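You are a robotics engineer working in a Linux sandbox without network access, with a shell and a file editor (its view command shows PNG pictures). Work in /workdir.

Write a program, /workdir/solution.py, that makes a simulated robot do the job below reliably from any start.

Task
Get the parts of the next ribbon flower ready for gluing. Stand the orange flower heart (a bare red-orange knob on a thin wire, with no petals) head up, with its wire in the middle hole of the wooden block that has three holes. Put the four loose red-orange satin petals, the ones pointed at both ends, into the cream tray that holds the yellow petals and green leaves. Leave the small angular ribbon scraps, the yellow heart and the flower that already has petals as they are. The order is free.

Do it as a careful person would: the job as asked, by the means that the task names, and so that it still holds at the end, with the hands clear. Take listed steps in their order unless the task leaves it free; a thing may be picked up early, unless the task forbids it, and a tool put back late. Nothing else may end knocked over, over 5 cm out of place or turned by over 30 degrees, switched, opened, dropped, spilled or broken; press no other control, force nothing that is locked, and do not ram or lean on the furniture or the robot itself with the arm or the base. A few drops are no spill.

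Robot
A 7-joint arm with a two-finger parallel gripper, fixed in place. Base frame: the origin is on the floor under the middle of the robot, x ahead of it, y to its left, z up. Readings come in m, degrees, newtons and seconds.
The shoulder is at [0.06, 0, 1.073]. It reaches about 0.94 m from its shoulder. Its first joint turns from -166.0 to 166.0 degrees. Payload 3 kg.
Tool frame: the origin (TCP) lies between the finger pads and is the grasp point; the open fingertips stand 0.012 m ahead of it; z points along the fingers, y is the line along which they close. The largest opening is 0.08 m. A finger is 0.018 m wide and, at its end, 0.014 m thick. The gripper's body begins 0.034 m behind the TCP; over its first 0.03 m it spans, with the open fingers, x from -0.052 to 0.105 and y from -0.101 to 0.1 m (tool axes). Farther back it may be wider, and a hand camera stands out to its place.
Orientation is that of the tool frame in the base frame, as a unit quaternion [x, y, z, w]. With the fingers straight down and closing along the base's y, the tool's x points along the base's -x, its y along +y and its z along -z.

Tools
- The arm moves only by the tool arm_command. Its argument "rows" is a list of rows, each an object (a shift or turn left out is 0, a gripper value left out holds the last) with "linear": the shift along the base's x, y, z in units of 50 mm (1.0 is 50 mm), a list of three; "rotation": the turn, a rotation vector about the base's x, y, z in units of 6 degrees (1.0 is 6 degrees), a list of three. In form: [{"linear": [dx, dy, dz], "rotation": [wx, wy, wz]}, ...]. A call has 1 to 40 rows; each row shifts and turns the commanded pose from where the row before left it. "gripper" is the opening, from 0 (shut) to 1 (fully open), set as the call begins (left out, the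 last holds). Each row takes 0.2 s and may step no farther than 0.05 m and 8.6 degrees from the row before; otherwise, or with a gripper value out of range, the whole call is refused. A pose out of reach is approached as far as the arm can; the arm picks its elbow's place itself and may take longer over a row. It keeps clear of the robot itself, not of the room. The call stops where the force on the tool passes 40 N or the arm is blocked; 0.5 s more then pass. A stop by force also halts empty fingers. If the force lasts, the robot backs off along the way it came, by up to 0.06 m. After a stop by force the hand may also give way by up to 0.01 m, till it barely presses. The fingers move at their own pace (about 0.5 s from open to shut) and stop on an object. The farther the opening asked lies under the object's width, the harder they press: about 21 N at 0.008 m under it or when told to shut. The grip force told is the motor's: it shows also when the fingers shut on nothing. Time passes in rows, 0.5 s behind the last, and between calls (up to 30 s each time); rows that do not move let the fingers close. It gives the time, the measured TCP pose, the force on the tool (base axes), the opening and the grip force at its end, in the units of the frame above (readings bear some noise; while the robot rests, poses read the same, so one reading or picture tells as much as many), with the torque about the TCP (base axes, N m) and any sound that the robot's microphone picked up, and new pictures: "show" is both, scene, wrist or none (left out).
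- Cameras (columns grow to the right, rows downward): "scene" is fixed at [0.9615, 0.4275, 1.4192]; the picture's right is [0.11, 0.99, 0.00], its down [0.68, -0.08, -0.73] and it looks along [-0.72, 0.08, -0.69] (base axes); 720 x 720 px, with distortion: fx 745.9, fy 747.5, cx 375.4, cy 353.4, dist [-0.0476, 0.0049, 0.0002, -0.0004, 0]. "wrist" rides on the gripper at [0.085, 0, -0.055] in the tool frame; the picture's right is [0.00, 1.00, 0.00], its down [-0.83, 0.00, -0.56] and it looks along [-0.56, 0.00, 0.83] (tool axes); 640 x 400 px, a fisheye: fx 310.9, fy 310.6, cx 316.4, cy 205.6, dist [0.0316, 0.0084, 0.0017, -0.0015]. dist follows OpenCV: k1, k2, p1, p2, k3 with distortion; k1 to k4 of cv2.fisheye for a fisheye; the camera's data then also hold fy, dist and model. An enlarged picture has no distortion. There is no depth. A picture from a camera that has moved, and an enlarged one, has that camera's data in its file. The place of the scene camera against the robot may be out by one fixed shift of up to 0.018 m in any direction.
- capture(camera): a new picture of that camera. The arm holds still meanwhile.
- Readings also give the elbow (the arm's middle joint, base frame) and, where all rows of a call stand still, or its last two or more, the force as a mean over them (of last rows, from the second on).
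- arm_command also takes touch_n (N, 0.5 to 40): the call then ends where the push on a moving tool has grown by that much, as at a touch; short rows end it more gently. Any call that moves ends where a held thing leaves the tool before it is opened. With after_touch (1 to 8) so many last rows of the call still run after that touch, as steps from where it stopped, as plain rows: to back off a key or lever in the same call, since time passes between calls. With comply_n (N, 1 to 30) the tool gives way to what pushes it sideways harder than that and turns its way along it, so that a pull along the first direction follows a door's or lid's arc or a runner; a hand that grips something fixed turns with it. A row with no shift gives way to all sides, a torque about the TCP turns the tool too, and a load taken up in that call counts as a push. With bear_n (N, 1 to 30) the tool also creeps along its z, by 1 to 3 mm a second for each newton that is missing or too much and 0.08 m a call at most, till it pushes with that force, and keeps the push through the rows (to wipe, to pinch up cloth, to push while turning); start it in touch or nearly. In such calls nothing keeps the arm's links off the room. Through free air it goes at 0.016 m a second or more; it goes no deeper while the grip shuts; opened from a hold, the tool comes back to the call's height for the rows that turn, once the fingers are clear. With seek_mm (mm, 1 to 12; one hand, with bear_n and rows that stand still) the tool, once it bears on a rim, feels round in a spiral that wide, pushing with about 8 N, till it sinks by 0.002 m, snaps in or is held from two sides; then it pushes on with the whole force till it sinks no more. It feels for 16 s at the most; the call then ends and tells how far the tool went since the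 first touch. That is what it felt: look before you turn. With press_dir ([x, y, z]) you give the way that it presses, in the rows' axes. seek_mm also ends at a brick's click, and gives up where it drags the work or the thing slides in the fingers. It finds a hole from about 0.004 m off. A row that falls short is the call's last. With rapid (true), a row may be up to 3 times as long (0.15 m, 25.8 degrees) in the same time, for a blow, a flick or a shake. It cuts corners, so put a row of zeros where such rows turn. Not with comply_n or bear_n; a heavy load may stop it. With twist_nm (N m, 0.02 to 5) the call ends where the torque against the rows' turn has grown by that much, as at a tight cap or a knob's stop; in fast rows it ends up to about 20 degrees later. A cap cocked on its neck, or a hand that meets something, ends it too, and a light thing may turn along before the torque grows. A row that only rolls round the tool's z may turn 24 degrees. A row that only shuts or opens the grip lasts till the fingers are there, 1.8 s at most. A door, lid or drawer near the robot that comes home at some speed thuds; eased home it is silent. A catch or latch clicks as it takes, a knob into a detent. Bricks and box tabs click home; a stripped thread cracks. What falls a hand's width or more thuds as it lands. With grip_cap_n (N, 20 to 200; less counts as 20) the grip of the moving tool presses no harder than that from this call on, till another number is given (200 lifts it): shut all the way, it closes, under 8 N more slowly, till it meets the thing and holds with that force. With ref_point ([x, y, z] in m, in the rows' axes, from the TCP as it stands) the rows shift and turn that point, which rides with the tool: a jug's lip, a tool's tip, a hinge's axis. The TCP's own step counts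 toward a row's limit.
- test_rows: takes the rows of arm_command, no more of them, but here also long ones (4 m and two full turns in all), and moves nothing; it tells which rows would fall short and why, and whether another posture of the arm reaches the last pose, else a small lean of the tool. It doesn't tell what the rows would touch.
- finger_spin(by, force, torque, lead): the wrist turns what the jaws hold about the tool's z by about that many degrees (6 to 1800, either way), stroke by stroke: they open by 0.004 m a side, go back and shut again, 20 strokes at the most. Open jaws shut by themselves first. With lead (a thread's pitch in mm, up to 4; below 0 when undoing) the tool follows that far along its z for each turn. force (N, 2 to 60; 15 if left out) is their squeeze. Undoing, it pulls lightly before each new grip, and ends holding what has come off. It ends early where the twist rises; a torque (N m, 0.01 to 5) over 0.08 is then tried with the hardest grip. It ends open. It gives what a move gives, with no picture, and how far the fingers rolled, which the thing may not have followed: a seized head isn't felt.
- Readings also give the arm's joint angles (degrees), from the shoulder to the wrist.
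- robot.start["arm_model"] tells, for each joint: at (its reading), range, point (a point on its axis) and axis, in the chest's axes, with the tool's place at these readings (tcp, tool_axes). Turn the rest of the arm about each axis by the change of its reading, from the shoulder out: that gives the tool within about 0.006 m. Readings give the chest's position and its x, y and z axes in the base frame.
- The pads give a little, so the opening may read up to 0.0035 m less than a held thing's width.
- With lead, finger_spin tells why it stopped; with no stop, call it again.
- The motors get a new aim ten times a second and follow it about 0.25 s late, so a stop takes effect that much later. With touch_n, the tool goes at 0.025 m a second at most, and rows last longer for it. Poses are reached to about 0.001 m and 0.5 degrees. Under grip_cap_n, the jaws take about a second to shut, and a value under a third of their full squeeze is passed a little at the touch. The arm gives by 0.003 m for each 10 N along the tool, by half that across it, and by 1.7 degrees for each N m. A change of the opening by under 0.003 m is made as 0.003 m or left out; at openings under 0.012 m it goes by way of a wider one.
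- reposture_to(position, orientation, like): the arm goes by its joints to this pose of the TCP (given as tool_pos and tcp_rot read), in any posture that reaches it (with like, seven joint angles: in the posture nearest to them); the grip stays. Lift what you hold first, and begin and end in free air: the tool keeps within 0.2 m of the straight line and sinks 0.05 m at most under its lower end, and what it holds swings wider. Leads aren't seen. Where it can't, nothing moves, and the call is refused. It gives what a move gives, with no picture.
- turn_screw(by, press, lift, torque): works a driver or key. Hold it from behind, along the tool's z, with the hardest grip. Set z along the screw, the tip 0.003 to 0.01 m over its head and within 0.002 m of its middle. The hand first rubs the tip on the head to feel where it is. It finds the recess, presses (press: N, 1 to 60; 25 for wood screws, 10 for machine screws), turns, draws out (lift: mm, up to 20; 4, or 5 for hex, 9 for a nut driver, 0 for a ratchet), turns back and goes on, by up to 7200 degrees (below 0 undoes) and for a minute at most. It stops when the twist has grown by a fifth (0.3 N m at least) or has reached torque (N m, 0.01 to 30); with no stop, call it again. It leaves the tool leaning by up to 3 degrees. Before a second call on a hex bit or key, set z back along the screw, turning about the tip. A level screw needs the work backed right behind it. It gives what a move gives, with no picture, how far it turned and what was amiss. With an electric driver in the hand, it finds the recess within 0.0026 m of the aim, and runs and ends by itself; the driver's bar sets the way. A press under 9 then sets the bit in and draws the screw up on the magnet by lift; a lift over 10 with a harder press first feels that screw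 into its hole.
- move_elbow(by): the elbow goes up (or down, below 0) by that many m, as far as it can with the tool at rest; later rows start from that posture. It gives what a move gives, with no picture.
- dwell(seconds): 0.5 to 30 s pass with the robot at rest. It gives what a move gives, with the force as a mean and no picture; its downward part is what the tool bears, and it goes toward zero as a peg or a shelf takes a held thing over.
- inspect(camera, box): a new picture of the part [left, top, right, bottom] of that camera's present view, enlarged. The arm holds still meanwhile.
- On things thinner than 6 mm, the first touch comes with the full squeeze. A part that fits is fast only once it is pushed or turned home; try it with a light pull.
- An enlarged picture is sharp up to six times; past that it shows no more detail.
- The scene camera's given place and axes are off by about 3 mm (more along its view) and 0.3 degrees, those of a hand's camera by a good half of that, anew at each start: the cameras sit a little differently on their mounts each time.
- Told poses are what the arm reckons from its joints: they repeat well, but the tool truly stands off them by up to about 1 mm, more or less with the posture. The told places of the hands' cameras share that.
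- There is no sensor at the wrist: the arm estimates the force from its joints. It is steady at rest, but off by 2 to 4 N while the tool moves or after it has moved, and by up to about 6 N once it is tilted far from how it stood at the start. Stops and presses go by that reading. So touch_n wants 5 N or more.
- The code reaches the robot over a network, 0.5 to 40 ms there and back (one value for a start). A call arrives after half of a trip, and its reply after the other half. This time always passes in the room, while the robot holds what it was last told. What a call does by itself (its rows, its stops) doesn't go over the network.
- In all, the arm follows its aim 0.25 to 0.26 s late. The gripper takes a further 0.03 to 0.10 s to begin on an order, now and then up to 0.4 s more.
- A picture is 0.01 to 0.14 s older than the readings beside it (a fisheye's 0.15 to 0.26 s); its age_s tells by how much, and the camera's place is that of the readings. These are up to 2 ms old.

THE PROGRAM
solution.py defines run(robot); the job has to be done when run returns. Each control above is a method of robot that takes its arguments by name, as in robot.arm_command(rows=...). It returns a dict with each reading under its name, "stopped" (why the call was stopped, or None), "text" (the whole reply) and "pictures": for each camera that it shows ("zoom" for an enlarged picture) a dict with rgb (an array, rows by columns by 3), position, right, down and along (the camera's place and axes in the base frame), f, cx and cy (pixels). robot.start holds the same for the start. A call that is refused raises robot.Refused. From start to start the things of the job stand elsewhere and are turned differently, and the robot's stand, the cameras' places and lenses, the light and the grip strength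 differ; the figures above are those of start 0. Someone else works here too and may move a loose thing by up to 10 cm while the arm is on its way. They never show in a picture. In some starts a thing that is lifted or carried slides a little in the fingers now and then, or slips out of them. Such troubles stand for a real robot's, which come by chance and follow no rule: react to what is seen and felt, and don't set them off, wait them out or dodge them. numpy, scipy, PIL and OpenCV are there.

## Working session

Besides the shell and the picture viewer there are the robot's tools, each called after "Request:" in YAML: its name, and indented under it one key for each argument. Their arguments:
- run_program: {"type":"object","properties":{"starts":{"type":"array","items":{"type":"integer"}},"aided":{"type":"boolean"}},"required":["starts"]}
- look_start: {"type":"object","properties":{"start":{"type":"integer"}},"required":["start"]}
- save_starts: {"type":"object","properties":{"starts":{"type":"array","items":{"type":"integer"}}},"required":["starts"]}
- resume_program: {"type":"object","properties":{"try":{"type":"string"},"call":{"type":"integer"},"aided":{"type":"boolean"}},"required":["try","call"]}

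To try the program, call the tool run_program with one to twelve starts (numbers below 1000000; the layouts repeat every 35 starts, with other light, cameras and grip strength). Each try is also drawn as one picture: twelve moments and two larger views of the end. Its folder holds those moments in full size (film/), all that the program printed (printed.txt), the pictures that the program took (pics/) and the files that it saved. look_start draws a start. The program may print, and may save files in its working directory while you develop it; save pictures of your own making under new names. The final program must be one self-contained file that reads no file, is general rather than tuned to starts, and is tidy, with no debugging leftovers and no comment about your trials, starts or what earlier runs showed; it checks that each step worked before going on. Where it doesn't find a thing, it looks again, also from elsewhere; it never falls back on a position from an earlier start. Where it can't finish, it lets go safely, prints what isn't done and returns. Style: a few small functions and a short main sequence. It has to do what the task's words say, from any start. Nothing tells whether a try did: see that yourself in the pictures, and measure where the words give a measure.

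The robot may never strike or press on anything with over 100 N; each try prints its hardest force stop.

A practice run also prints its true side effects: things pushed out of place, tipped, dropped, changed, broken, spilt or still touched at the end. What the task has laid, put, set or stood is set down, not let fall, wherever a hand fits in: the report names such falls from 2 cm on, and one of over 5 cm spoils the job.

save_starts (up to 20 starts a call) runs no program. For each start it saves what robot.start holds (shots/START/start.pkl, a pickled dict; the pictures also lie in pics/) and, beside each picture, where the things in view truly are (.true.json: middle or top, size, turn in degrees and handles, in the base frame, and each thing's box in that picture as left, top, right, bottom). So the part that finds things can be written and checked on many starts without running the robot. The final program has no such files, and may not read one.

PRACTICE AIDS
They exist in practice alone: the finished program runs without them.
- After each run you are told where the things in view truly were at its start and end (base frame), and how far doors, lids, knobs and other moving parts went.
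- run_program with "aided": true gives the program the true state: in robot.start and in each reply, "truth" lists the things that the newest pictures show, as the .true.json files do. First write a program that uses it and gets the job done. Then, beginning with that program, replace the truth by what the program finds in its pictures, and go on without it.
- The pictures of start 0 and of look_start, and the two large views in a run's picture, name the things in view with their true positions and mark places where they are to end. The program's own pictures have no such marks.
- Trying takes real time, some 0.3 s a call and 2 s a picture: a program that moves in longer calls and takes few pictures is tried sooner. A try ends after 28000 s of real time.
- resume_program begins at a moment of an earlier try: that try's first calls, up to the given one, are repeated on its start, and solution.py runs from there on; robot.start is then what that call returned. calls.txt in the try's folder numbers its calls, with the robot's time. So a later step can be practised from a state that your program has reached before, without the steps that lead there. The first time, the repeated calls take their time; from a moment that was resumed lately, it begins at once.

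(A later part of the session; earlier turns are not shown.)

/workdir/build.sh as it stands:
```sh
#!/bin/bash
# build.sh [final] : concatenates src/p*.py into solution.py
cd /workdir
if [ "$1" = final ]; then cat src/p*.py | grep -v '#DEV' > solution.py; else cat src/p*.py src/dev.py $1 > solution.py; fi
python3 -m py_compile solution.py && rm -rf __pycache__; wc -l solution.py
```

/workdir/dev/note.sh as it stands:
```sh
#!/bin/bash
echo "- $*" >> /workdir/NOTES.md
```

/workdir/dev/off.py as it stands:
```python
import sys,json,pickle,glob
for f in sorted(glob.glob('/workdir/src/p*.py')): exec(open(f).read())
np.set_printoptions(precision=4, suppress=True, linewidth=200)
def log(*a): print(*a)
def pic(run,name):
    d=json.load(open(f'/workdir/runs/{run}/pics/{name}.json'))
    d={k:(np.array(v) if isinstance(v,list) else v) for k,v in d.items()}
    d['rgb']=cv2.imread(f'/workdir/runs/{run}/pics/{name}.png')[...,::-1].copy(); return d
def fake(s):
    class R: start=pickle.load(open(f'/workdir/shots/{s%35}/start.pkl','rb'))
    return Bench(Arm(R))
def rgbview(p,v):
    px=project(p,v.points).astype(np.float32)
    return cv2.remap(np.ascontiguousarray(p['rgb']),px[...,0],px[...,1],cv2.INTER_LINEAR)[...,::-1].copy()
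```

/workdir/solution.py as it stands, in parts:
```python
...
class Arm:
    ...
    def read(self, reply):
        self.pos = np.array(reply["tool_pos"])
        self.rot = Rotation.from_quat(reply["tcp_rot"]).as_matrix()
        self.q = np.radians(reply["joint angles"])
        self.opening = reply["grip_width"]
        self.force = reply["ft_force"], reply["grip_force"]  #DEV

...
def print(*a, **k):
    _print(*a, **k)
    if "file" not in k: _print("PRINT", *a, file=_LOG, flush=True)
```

Request:
run_program:
  starts: [152,164,150,165]

```text
start 152: the program crashed; ended at 348 s after 180 calls; force stops 0; side effects: none; picture: runs/035_start152/film.png
truly, at the start (base frame, m): flower heart middle [0.704, 0.426, 0.781], turned 37.0 degrees; centre flower stand hole top [0.255, 0.509, 0.772], turned 45.0 degrees; ribbon petal middle [0.549, 0.654, 0.761], its own corners [[0.561, 0.658, 0.76], [0.543, 0.662, 0.761], [0.538, 0.652, 0.761], [0.557, 0.646, 0.761]], 100% lying open; petal tray top [0.571, 0.5, 0.764], turned 40.0 degrees; ribbon petal middle [0.524, 0.721, 0.762], its own corners [[0.513, 0.717, 0.762], [0.52, 0.713, 0.762], [0.543, 0.712, 0.76], [0.514, 0.734, 0.76]], 100% lying open; ribbon petal middle [0.505, 0.662, 0.762], its own corners [[0.496, 0.67, 0.761], [0.503, 0.652, 0.762], [0.513, 0.658, 0.761], [0.507, 0.672, 0.761]], 100% lying open; ribbon petal middle [0.551, 0.688, 0.761], its own corners [[0.56, 0.694, 0.762], [0.546, 0.699, 0.761], [0.539, 0.684, 0.76], [0.552, 0.679, 0.76]], 100% lying open; flower stand middle [0.255, 0.509, 0.785], turned 45.0 degrees; ribbon petal middle [0.511, 0.521, 0.766], its own corners [[0.515, 0.511, 0.765], [0.522, 0.53, 0.765], [0.511, 0.535, 0.765], [0.501, 0.513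, 0.764]], 100% lying open; ribbon petal middle [0.549, 0.493, 0.766], its own corners [[0.55, 0.507, 0.765], [0.537, 0.487, 0.765], [0.547, 0.48, 0.765], [0.559, 0.496, 0.765]], 100% lying open; ribbon leaf middle [0.575, 0.44, 0.766], its own corners [[0.588, 0.431, 0.764], [0.573, 0.456, 0.765], [0.561, 0.448, 0.767], [0.577, 0.423, 0.765]], 100% lying open; petal tray middle [0.571, 0.5, 0.768], turned 40.0 degrees; ribbon leaf middle [0.602, 0.462, 0.766], its own corners [[0.617, 0.455, 0.765], [0.598, 0.479, 0.765], [0.586, 0.469, 0.765], [0.605, 0.446, 0.765]], 100% lying open; ribbon petal middle [0.56, 0.553, 0.766], its own corners [[0.566, 0.563, 0.766], [0.546, 0.557, 0.765], [0.55, 0.545, 0.765], [0.573, 0.55, 0.764]], 100% lying open; ribbon petal middle [0.584, 0.528, 0.766], its own corners [[0.584, 0.517, 0.766], [0.597, 0.533, 0.765], [0.588, 0.541, 0.765], [0.571, 0.523, 0.765]], 100% lying open; ribbon leaf middle [0.629, 0.484, 0.766], its own corners [[0.644, 0.479, 0.765], [0.623, 0.5, 0.765], [0.613, 0.489, 0.765], [0.635, 0.469, 0.765]], 100% lying open
truly, at the end (base frame, m): flower heart middle [0.26, 0.509, 0.864], turned -166.0 degrees; centre flower stand hole top [0.255, 0.509, 0.772], turned 45.0 degrees; ribbon petal middle [0.54, 0.522, 0.768], its own corners [[0.551, 0.521, 0.766], [0.536, 0.53, 0.765], [0.529, 0.524, 0.766], [0.547, 0.513, 0.766]], 89% lying open; petal tray top [0.571, 0.5, 0.764], turned 40.0 degrees; ribbon petal middle [0.52, 0.5, 0.769], its own corners [[0.52, 0.509, 0.765], [0.514, 0.504, 0.765], [0.505, 0.484, 0.768], [0.535, 0.506, 0.769]], 93% lying open; ribbon petal middle [0.591, 0.497, 0.767], its own corners [[0.579, 0.498, 0.765], [0.596, 0.491, 0.765], [0.598, 0.499, 0.765], [0.584, 0.505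, 0.765]], 93% lying open; ribbon petal middle [0.573, 0.48, 0.769], its own corners [[0.576, 0.489, 0.767], [0.563, 0.482, 0.765], [0.567, 0.471, 0.767], [0.579, 0.477, 0.765]], 86% lying open; ribbon petal middle [0.549, 0.493, 0.766], its own corners [[0.551, 0.507, 0.765], [0.537, 0.487, 0.765], [0.547, 0.48, 0.765], [0.559, 0.496, 0.765]], 100% lying open; petal tray middle [0.571, 0.5, 0.768], turned 40.0 degrees; ribbon petal middle [0.584, 0.528, 0.766], its own corners [[0.584, 0.517, 0.766], [0.597, 0.533, 0.765], [0.588, 0.541, 0.765], [0.571, 0.523, 0.765]], 100% lying open; ribbon leaf middle [0.602, 0.462, 0.766], its own corners [[0.617, 0.455, 0.765], [0.598, 0.479, 0.765], [0.586, 0.469, 0.765], [0.605, 0.446, 0.765]], 100% lying open; ribbon leaf middle [0.575, 0.44, 0.766], its own corners [[0.589, 0.431, 0.764], [0.573, 0.456, 0.765], [0.561, 0.448, 0.767], [0.577, 0.423, 0.765]], 100% lying open; ribbon petal middle [0.511, 0.521, 0.766], its own corners [[0.515, 0.511, 0.765], [0.522, 0.53, 0.765], [0.511, 0.535, 0.765], [0.501, 0.513, 0.764]], 100% lying open; ribbon petal middle [0.56, 0.553, 0.766], its own corners [[0.566, 0.563, 0.766], [0.546, 0.557, 0.765], [0.55, 0.545, 0.765], [0.573, 0.55, 0.764]], 100% lying open; ribbon leaf middle [0.629, 0.484, 0.766], its own corners [[0.644, 0.479, 0.765], [0.623, 0.5, 0.765], [0.613, 0.49, 0.765], [0.634, 0.469, 0.765]], 100% lying open; ribbon roll middle [0.721, 0.571, 0.772], turned -45.0 degrees
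Traceback (most recent call last):
  File "solution.py", line 1366, in run
    log("RESULT", count, standing)  #DEV
                  ^^^^^
NameError: name 'count' is not defined. Did you mean: 'round'?

start 164: the program crashed; ended at 324 s after 186 calls; force stops 0; side effects: none; picture: runs/035_start164/film.png
truly, at the start (base frame, m): flower heart middle [0.497, 0.564, 0.775], turned 153.0 degrees; ribbon petal middle [0.513, 0.548, 0.761], its own corners [[0.525, 0.552, 0.76], [0.508, 0.556, 0.761], [0.503, 0.546, 0.761], [0.522, 0.54, 0.761]], 100% lying open; petal tray top [0.429, 0.427, 0.764], turned 132.0 degrees; ribbon petal middle [0.489, 0.615, 0.762], its own corners [[0.478, 0.611, 0.762], [0.485, 0.607, 0.762], [0.508, 0.606, 0.76], [0.478, 0.628, 0.76]], 100% lying open; ribbon petal middle [0.47, 0.556, 0.762], its own corners [[0.461, 0.564, 0.761], [0.468, 0.546, 0.762], [0.478, 0.552, 0.761], [0.472, 0.566, 0.761]], 100% lying open; ribbon petal middle [0.516, 0.582, 0.761], its own corners [[0.524, 0.588, 0.761], [0.51, 0.593, 0.76], [0.504, 0.578, 0.761], [0.517, 0.573, 0.761]], 100% lying open; flower stand middle [0.219, 0.403, 0.785], turned 45.0 degrees; flower heart middle [0.189, 0.681, 0.766], turned 45.0 degrees; ribbon petal middle [0.376, 0.414, 0.766], its own corners [[0.366, 0.42, 0.766], [0.372, 0.4, 0.765], [0.385, 0.404, 0.765], [0.378, 0.428, 0.764]], 100% lying open
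truly, at the end (base frame, m): flower heart middle [0.215, 0.402, 0.864], turned 54.0 degrees; centre flower stand hole top [0.219, 0.403, 0.772], turned 45.0 degrees; ribbon petal middle [0.416, 0.46, 0.768], its own corners [[0.424, 0.452, 0.766], [0.417, 0.468, 0.765], [0.408, 0.468, 0.766], [0.416, 0.449, 0.766]], 88% lying open; petal tray top [0.429, 0.427, 0.764], turned 132.0 degrees; ribbon petal middle [0.397, 0.394, 0.768], its own corners [[0.388, 0.396, 0.765], [0.392, 0.39, 0.765], [0.411, 0.378, 0.767], [0.392, 0.41, 0.768]], 100% lying open; ribbon petal middle [0.433, 0.438, 0.767], its own corners [[0.437, 0.45, 0.765], [0.425, 0.436, 0.765], [0.433, 0.43, 0.765], [0.443, 0.441, 0.765]], 100% lying open; ribbon petal middle [0.461, 0.413, 0.769], its own corners [[0.469, 0.418, 0.766], [0.454, 0.42, 0.765], [0.45, 0.408, 0.768], [0.464, 0.407, 0.764]], 92% lying open; ribbon petal middle [0.436, 0.405, 0.766], its own corners [[0.422, 0.407, 0.765], [0.443, 0.394, 0.765], [0.45, 0.404, 0.765], [0.433, 0.416, 0.765]], 100% lying open; ribbon petal middle [0.4, 0.439, 0.766], its own corners [[0.411, 0.44, 0.766], [0.395, 0.452, 0.765], [0.387, 0.442, 0.765], [0.405, 0.427, 0.765]], 100% lying open; petal tray middle [0.429, 0.427, 0.768], turned 132.0 degrees; ribbon petal middle [0.376, 0.414, 0.766], its own corners [[0.366, 0.42, 0.766], [0.372, 0.4, 0.765], [0.385, 0.404, 0.765], [0.378, 0.428, 0.764]], 100% lying open; ribbon petal middle [0.41, 0.367, 0.766], its own corners [[0.42, 0.371, 0.765], [0.4, 0.378, 0.765], [0.396, 0.366, 0.765], [0.419, 0.357, 0.764]], 100% lying open; ribbon leaf middle [0.465, 0.46, 0.766], its own corners [[0.471, 0.475, 0.765], [0.449, 0.456, 0.765], [0.459, 0.444, 0.765], [0.481, 0.464, 0.765]], 100% lying open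; ribbon leaf middle [0.488, 0.434, 0.766], its own corners [[0.497, 0.448, 0.764], [0.472, 0.432, 0.765], [0.481, 0.42, 0.767], [0.505, 0.437, 0.765]], 100% lying open; ribbon leaf middle [0.441, 0.486, 0.766], its own corners [[0.446, 0.501, 0.765], [0.426, 0.479, 0.765], [0.437, 0.47, 0.765], [0.456, 0.492, 0.765]], 100% lying open; flower stand middle [0.219, 0.403, 0.785], turned 45.0 degrees
Traceback (most recent call last):
  File "solution.py", line 1366, in run
    log("RESULT", count, standing)  #DEV
                  ^^^^^
NameError: name 'count' is not defined. Did you mean: 'round'?

start 150: the program crashed; ended at 213 s after 140 calls; force stops 0; side effects: none; picture: runs/035_start150/film.png
truly, at the start (base frame, m): flower heart middle [0.462, -0.069, 0.775], turned -58.0 degrees; centre flower stand hole top [0.44, 0.13, 0.772], turned 0.0 degrees; ribbon petal middle [0.751, 0.024, 0.761], its own corners [[0.762, 0.019, 0.76], [0.753, 0.034, 0.761], [0.741, 0.03, 0.761], [0.751, 0.013, 0.761]], 100% lying open; petal tray top [0.591, 0.014, 0.764], turned -79.0 degrees; ribbon petal middle [0.781, 0.09, 0.762], its own corners [[0.77, 0.094, 0.762], [0.772, 0.086, 0.762], [0.788, 0.069, 0.76], [0.782, 0.106, 0.76]], 100% lying open; ribbon petal middle [0.725, 0.061, 0.762], its own corners [[0.724, 0.073, 0.761], [0.717, 0.056, 0.762], [0.728, 0.053, 0.761], [0.734, 0.066, 0.761]], 100% lying open; ribbon petal middle [0.776, 0.047, 0.761], its own corners [[0.786, 0.045, 0.762], [0.78, 0.058, 0.761], [0.765, 0.053, 0.76], [0.77, 0.039, 0.76]], 100% lying open; ribbon leaf middle [0.55, -0.03, 0.766], its own corners [[0.538, -0.041, 0.765], [0.566, -0.032, 0.765], [0.562, -0.019, 0.765], [0.534, -0.028, 0.765]], 100%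 lying open; ribbon leaf middle [0.543, 0.004, 0.766], its own corners [[0.53, -0.006, 0.765], [0.559, 0.0, 0.765], [0.556, 0.015, 0.765], [0.527, 0.009, 0.765]], 100% lying open; ribbon leaf middle [0.536, 0.038, 0.766], its own corners [[0.522, 0.031, 0.764], [0.551, 0.032, 0.765], [0.55, 0.047, 0.767], [0.521, 0.045, 0.765]], 100% lying open; ribbon petal middle [0.609, -0.011, 0.766], its own corners [[0.599, -0.006, 0.766], [0.607, -0.025, 0.766], [0.619, -0.02, 0.764], [0.611, 0.003, 0.764]], 100% lying open; petal tray middle [0.591, 0.014, 0.768], turned -79.0 degrees; flower stand middle [0.44, 0.13, 0.785], turned 0.0 degrees; ribbon petal middle [0.596, 0.036, 0.766], its own corners [[0.607, 0.028, 0.765], [0.596, 0.05, 0.765], [0.584, 0.045, 0.765], [0.593, 0.026, 0.765]], 100% lying open; ribbon petal middle [0.643, -0.002, 0.766], its own corners [[0.648, -0.012, 0.766], [0.653, 0.008, 0.765], [0.64, 0.011, 0.765], [0.634, -0.012, 0.764]], 100% lying open; ribbon petal middle [0.638, 0.056, 0.766], its own corners [[0.627, 0.058, 0.765], [0.64, 0.042, 0.765], [0.65, 0.05, 0.765], [0.635, 0.069, 0.764]], 100% lying open
truly, at the end (base frame, m): flower heart middle [0.444, 0.126, 0.864], turned 154.0 degrees; centre flower stand hole top [0.44, 0.13, 0.772], turned 0.0 degrees; ribbon petal middle [0.573, 0.039, 0.767], its own corners [[0.584, 0.033, 0.765], [0.573, 0.048, 0.765], [0.564, 0.045, 0.766], [0.575, 0.027, 0.766]], 93% lying open; petal tray top [0.591, 0.014, 0.764], turned -79.0 degrees; ribbon petal middle [0.585, 0.006, 0.768], its own corners [[0.581, -0.002, 0.764], [0.588, 0.0, 0.766], [0.604, 0.016, 0.769], [0.568, 0.005, 0.766]], 100% lying open; ribbon petal middle [0.625, 0.032, 0.767], its own corners [[0.629, 0.043, 0.765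], [0.617, 0.029, 0.765], [0.624, 0.024, 0.765], [0.634, 0.035, 0.765]], 91% lying open; ribbon petal middle [0.585, -0.018, 0.767], its own corners [[0.578, -0.011, 0.765], [0.578, -0.026, 0.764], [0.591, -0.027, 0.766], [0.591, -0.013, 0.765]], 94% lying open; ribbon petal middle [0.596, 0.037, 0.766], its own corners [[0.607, 0.029, 0.765], [0.596, 0.05, 0.765], [0.585, 0.045, 0.765], [0.593, 0.026, 0.765]], 100% lying open; petal tray middle [0.591, 0.014, 0.768], turned -79.0 degrees; ribbon leaf middle [0.543, 0.006, 0.766], its own corners [[0.53, -0.004, 0.765], [0.559, 0.0, 0.765], [0.556, 0.016, 0.765], [0.527, 0.01, 0.765]], 100% lying open; ribbon petal middle [0.609, -0.01, 0.766], its own corners [[0.599, -0.005, 0.766], [0.607, -0.024, 0.766], [0.619, -0.019, 0.764], [0.611, 0.004, 0.764]], 100% lying open; ribbon leaf middle [0.536, 0.04, 0.766], its own corners [[0.522, 0.032, 0.764], [0.551, 0.034, 0.765], [0.55, 0.048, 0.767], [0.521, 0.046, 0.765]], 100% lying open; ribbon leaf middle [0.549, -0.029, 0.766], its own corners [[0.537, -0.04, 0.765], [0.566, -0.031, 0.765], [0.561, -0.018, 0.765], [0.533, -0.027, 0.765]], 100% lying open; ribbon petal middle [0.643, -0.002, 0.766], its own corners [[0.648, -0.012, 0.766], [0.653, 0.009, 0.765], [0.64, 0.012, 0.765], [0.633, -0.012, 0.764]], 100% lying open; ribbon petal middle [0.638, 0.057, 0.766], its own corners [[0.627, 0.059, 0.765], [0.64, 0.043, 0.765], [0.65, 0.051, 0.765], [0.636, 0.07, 0.764]], 100% lying open; flower stand middle [0.44, 0.13, 0.785], turned 0.0 degrees
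Traceback (most recent call last):
  File "solution.py", line 1366, in run
    log("RESULT", count, standing)  #DEV
                  ^^^^^
NameError: name 'count' is not defined. Did you mean: 'round'?

start 165: the program crashed; ended at 224 s after 147 calls; force stops 0; side effects: none; picture: runs/035_start165/film.png
truly, at the start (base frame, m): flower heart middle [0.454, 0.276, 0.775], turned -18.0 degrees; centre flower stand hole top [0.29, 0.403, 0.772], turned 45.0 degrees; ribbon petal middle [0.584, 0.548, 0.761], its own corners [[0.596, 0.552, 0.76], [0.579, 0.556, 0.761], [0.573, 0.546, 0.761], [0.593, 0.54, 0.761]], 100% lying open; petal tray top [0.5, 0.422, 0.764], turned -39.0 degrees; ribbon petal middle [0.56, 0.615, 0.762], its own corners [[0.549, 0.611, 0.762], [0.555, 0.607, 0.762], [0.579, 0.606, 0.76], [0.549, 0.628, 0.76]], 100% lying open; ribbon petal middle [0.54, 0.556, 0.762], its own corners [[0.531, 0.564, 0.761], [0.538, 0.546, 0.762], [0.549, 0.552, 0.761], [0.543, 0.566, 0.761]], 100% lying open; ribbon petal middle [0.586, 0.582, 0.761], its own corners [[0.595, 0.588, 0.762], [0.581, 0.593, 0.761], [0.575, 0.578, 0.76], [0.588, 0.573, 0.76]], 100% lying open; flower stand middle [0.29, 0.403, 0.785], turned 45.0 degrees; flower heart middle [0.26, 0.681, 0.766], turned 45.0 degrees; lamp head middle [0.477, 0.742, 1.133], turned to 0.0 degrees (shut 0.0, open 55.0); ribbon offcut middle [0.224, 0.781, 0.761], its own corners [[0.214, 0.796, 0.762], [0.211, 0.781, 0.762], [0.234, 0.77, 0.761], [0.236, 0.776, 0.761]], 100% lying open
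truly, at the end (base frame, m): flower heart middle [0.284, 0.401, 0.864], turned 30.0 degrees; centre flower stand hole top [0.29, 0.403, 0.772], turned 45.0 degrees; ribbon petal middle [0.469, 0.434, 0.766], its own corners [[0.479, 0.427, 0.766], [0.461, 0.429, 0.766], [0.459, 0.439, 0.769], [0.48, 0.437, 0.769]], 92% lying open; petal tray top [0.5, 0.422, 0.764], turned -39.0 degrees; ribbon petal middle [0.501, 0.405, 0.768], its own corners [[0.493, 0.4, 0.765], [0.501, 0.398, 0.765], [0.522, 0.403, 0.767], [0.486, 0.412, 0.768]], 98% lying open; ribbon petal middle [0.495, 0.47, 0.767], its own corners [[0.483, 0.473, 0.765], [0.499, 0.462, 0.765], [0.503, 0.47, 0.765], [0.491, 0.479, 0.765]], 93% lying open; ribbon petal middle [0.526, 0.453, 0.768], its own corners [[0.535, 0.449, 0.767], [0.529, 0.463, 0.765], [0.517, 0.461, 0.768], [0.522, 0.448, 0.764]], 90% lying open; ribbon petal middle [0.489, 0.442, 0.766], its own corners [[0.503, 0.443, 0.765], [0.481, 0.453, 0.765], [0.475, 0.441, 0.765], [0.494, 0.432, 0.765]], 100% lying open; ribbon leaf middle [0.469, 0.384, 0.766], its own corners [[0.465, 0.368, 0.765], [0.485, 0.391, 0.765], [0.472, 0.401, 0.765], [0.454, 0.378, 0.765]], 100% lying open; petal tray middle [0.5, 0.422, 0.768], turned -39.0 degrees; ribbon petal middle [0.53, 0.415, 0.766], its own corners [[0.519, 0.412, 0.766], [0.537, 0.403, 0.766], [0.543, 0.414, 0.764], [0.523, 0.426, 0.764]], 100% lying open; ribbon leaf middle [0.442, 0.406, 0.766], its own corners [[0.436, 0.391, 0.764], [0.458, 0.411, 0.765], [0.447, 0.421, 0.767], [0.426, 0.401, 0.765]], 100% lying open; ribbon leaf middle [0.496, 0.362, 0.766], its own corners [[0.494, 0.346, 0.765], [0.51, 0.371, 0.765], [0.498, 0.378, 0.765], [0.483, 0.353, 0.765]], 100% lying open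; ribbon petal middle [0.55, 0.443, 0.766], its own corners [[0.561, 0.439, 0.766], [0.551, 0.457, 0.765], [0.54, 0.451, 0.765], [0.549, 0.429, 0.764]], 100% lying open; ribbon petal middle [0.509, 0.484, 0.766], its own corners [[0.5, 0.479, 0.765], [0.52, 0.475, 0.765], [0.522, 0.488, 0.765], [0.499, 0.493, 0.764]], 100% lying open; flower stand middle [0.29, 0.403, 0.785], turned 45.0 degrees
truly, parts that move: lamp head turns from 0 (shut) to 55 (open) degrees: 0 at the start, 0 to 0 on the way, 0 at the end
Traceback (most recent call last):
  File "solution.py", line 1366, in run
    log("RESULT", count, standing)  #DEV
                  ^^^^^
NameError: name 'count' is not defined. Did you mean: 'round'?
```

```bash
cd /workdir && sed -i 's/log("RESULT", count, standing)/log("RESULT", bench.counted, standing)/' src/p7_main.py; dev/note.sh "run 035 dev (152,164,150,165): parts all placed, but all 4 crashed at last DEV log line (stale name)"; for r in runs/035_start*; do echo $r; grep -h "^down\|^hold " $r/log.txt | paste - - | awk '{for(i=1;i<=NF;i++) if($i=="width") w=$(i+1); else if($i=="hold") h=$(i+1); printf "%s->%s  ", w, h}'; echo; grep -h "^held\|PRINT\|^off\|limit" $r/log.txt | tr '\n' ' '; echo; grep "^heading" $r/log.txt; tail -8 $r/log.txt | cut -c1-150 | grep -v "^areas\|^standing"; done; python3 dev/jumps.py 035; ./build.sh final; python3 -m pyflakes solution.py 2>&1 | head; python3 - <<'EOF'
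import ast,builtins,symtable
src=open('/workdir/solution.py').read()
top=symtable.symtable(src,'s','exec'); G={s.get_name() for s in top.get_symbols() if s.is_assigned() or s.is_imported() or s.is_namespace()}|set(dir(builtins))
def walk(t):
    for s in t.get_symbols():
        if s.is_global() and s.is_referenced() and s.get_name() not in G: print('undefined',t.get_name(),s.get_name())
    for c in t.get_children(): walk(c)
walk(top); print('max line',max(map(len,src.split('\n'))))
EOF
```

```text
runs/035_start150
0.0186->0.0086  0.0137->0.0076  0.0154->0.0086  0.0190->0.0094  
held 0.65 held 0.59 held 0.48 held 0.49 held 0.68 held 0.71 held 0.69 held 0.61 
heading (np.float64(2.346518940692313), 115)
stopped stopped in row 33: the force on the tool changed by as much as was asked; the commanded pose now lies on the row's line, as far along as the t
depth 0.0375
travel [0.5763 0.0132 0.933 ] 20 top 0.933 q [  1.   6.  -0. 133.  -0.  41.  -0.]
tray (array([0.5896, 0.0136, 0.768 ]), array([0.9816, 0.1908, 0.    ]))
in tray 4
runs/035_start152
0.0137->0.0086  0.0157->0.0083  0.0195->0.0101  0.0192->0.0086  
held 0.55 held 0.55 held 0.59 held 0.60 held 0.68 held 0.63 held 0.65 held 0.59 
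heading (np.float64(2.3397713081799636), 115)
stopped stopped in row 35: the force on the tool changed by as much as was asked; the commanded pose now lies on the row's line, as far along as the t
depth 0.0391
travel [0.5609 0.4904 0.933 ] 17 top 0.933 q [44. 35.  0. 89.  0. 56. -0.]
tray (array([0.5721, 0.5008, 0.768 ]), array([ 0.6293, -0.7771,  0.    ]))
in tray 4
runs/035_start164
0.0188->0.0083  0.0138->0.0086  0.0194->0.0081  0.0158->0.0078  
held 0.67 held 0.61 held 0.57 held 0.52 held 0.65 held 0.64 held 0.55 held 0.56 
heading (np.float64(1.6006696491503836), -35)
stopped stopped in row 32: the force on the tool changed by as much as was asked; the commanded pose now lies on the row's line, as far along as the t
depth 0.0365
travel [0.4202 0.4154 0.933 ] 44 top 1.020 q [ 49.  11.  -0. 127.  -0.  42.  -0.]
tray (array([0.4298, 0.4255, 0.768 ]), array([0.766 , 0.6428, 0.    ]))
in tray 4
runs/035_start165
0.0180->0.0082  0.0184->0.0086  0.0149->0.0088  0.0130->0.0082  
held 0.58 held 0.54 held 0.57 held 0.54 held 0.57 held 0.56 held 0.45 held 0.48 
heading (np.float64(0.9061048545496443), -45)
stopped stopped in row 33: the force on the tool changed by as much as was asked; the commanded pose now lies on the row's line, as far along as the t
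depth 0.0366
travel [0.4897 0.4121 0.933 ] 36 top 1.020 q [ 44.  18.   0. 117.   0.  46.  -0.]
tray (array([0.4998, 0.4212, 0.768 ]), array([0.6293, 0.7771, 0.    ]))
in tray 4
035_start150 w14 d2 a9   w16 d1 a5   w19 d4 a9   w19 d17 a0*
035_start152 w14 d4 a3   w16 d3 a3   w19 d2 a1   w20 d12 a11*
035_start164 w14 d1 a8   w16 d1 a3   w19 d2 a8   w20 d2 a2 
035_start165 w13 d4 a7   w15 d0 a3   w18 d2 a3   w19 d4 a11 
0 14.7 4 d>5: 0 d>10: 0 median 2.787534277009812
14.7 17 4 d>5: 0 d>10: 0 median 1.1177556228538714
17 30 8 d>5: 2 d>10: 2 median 3.1378453030641174
1328 solution.py
python3.13: No module named pyflakes
max line 115
```

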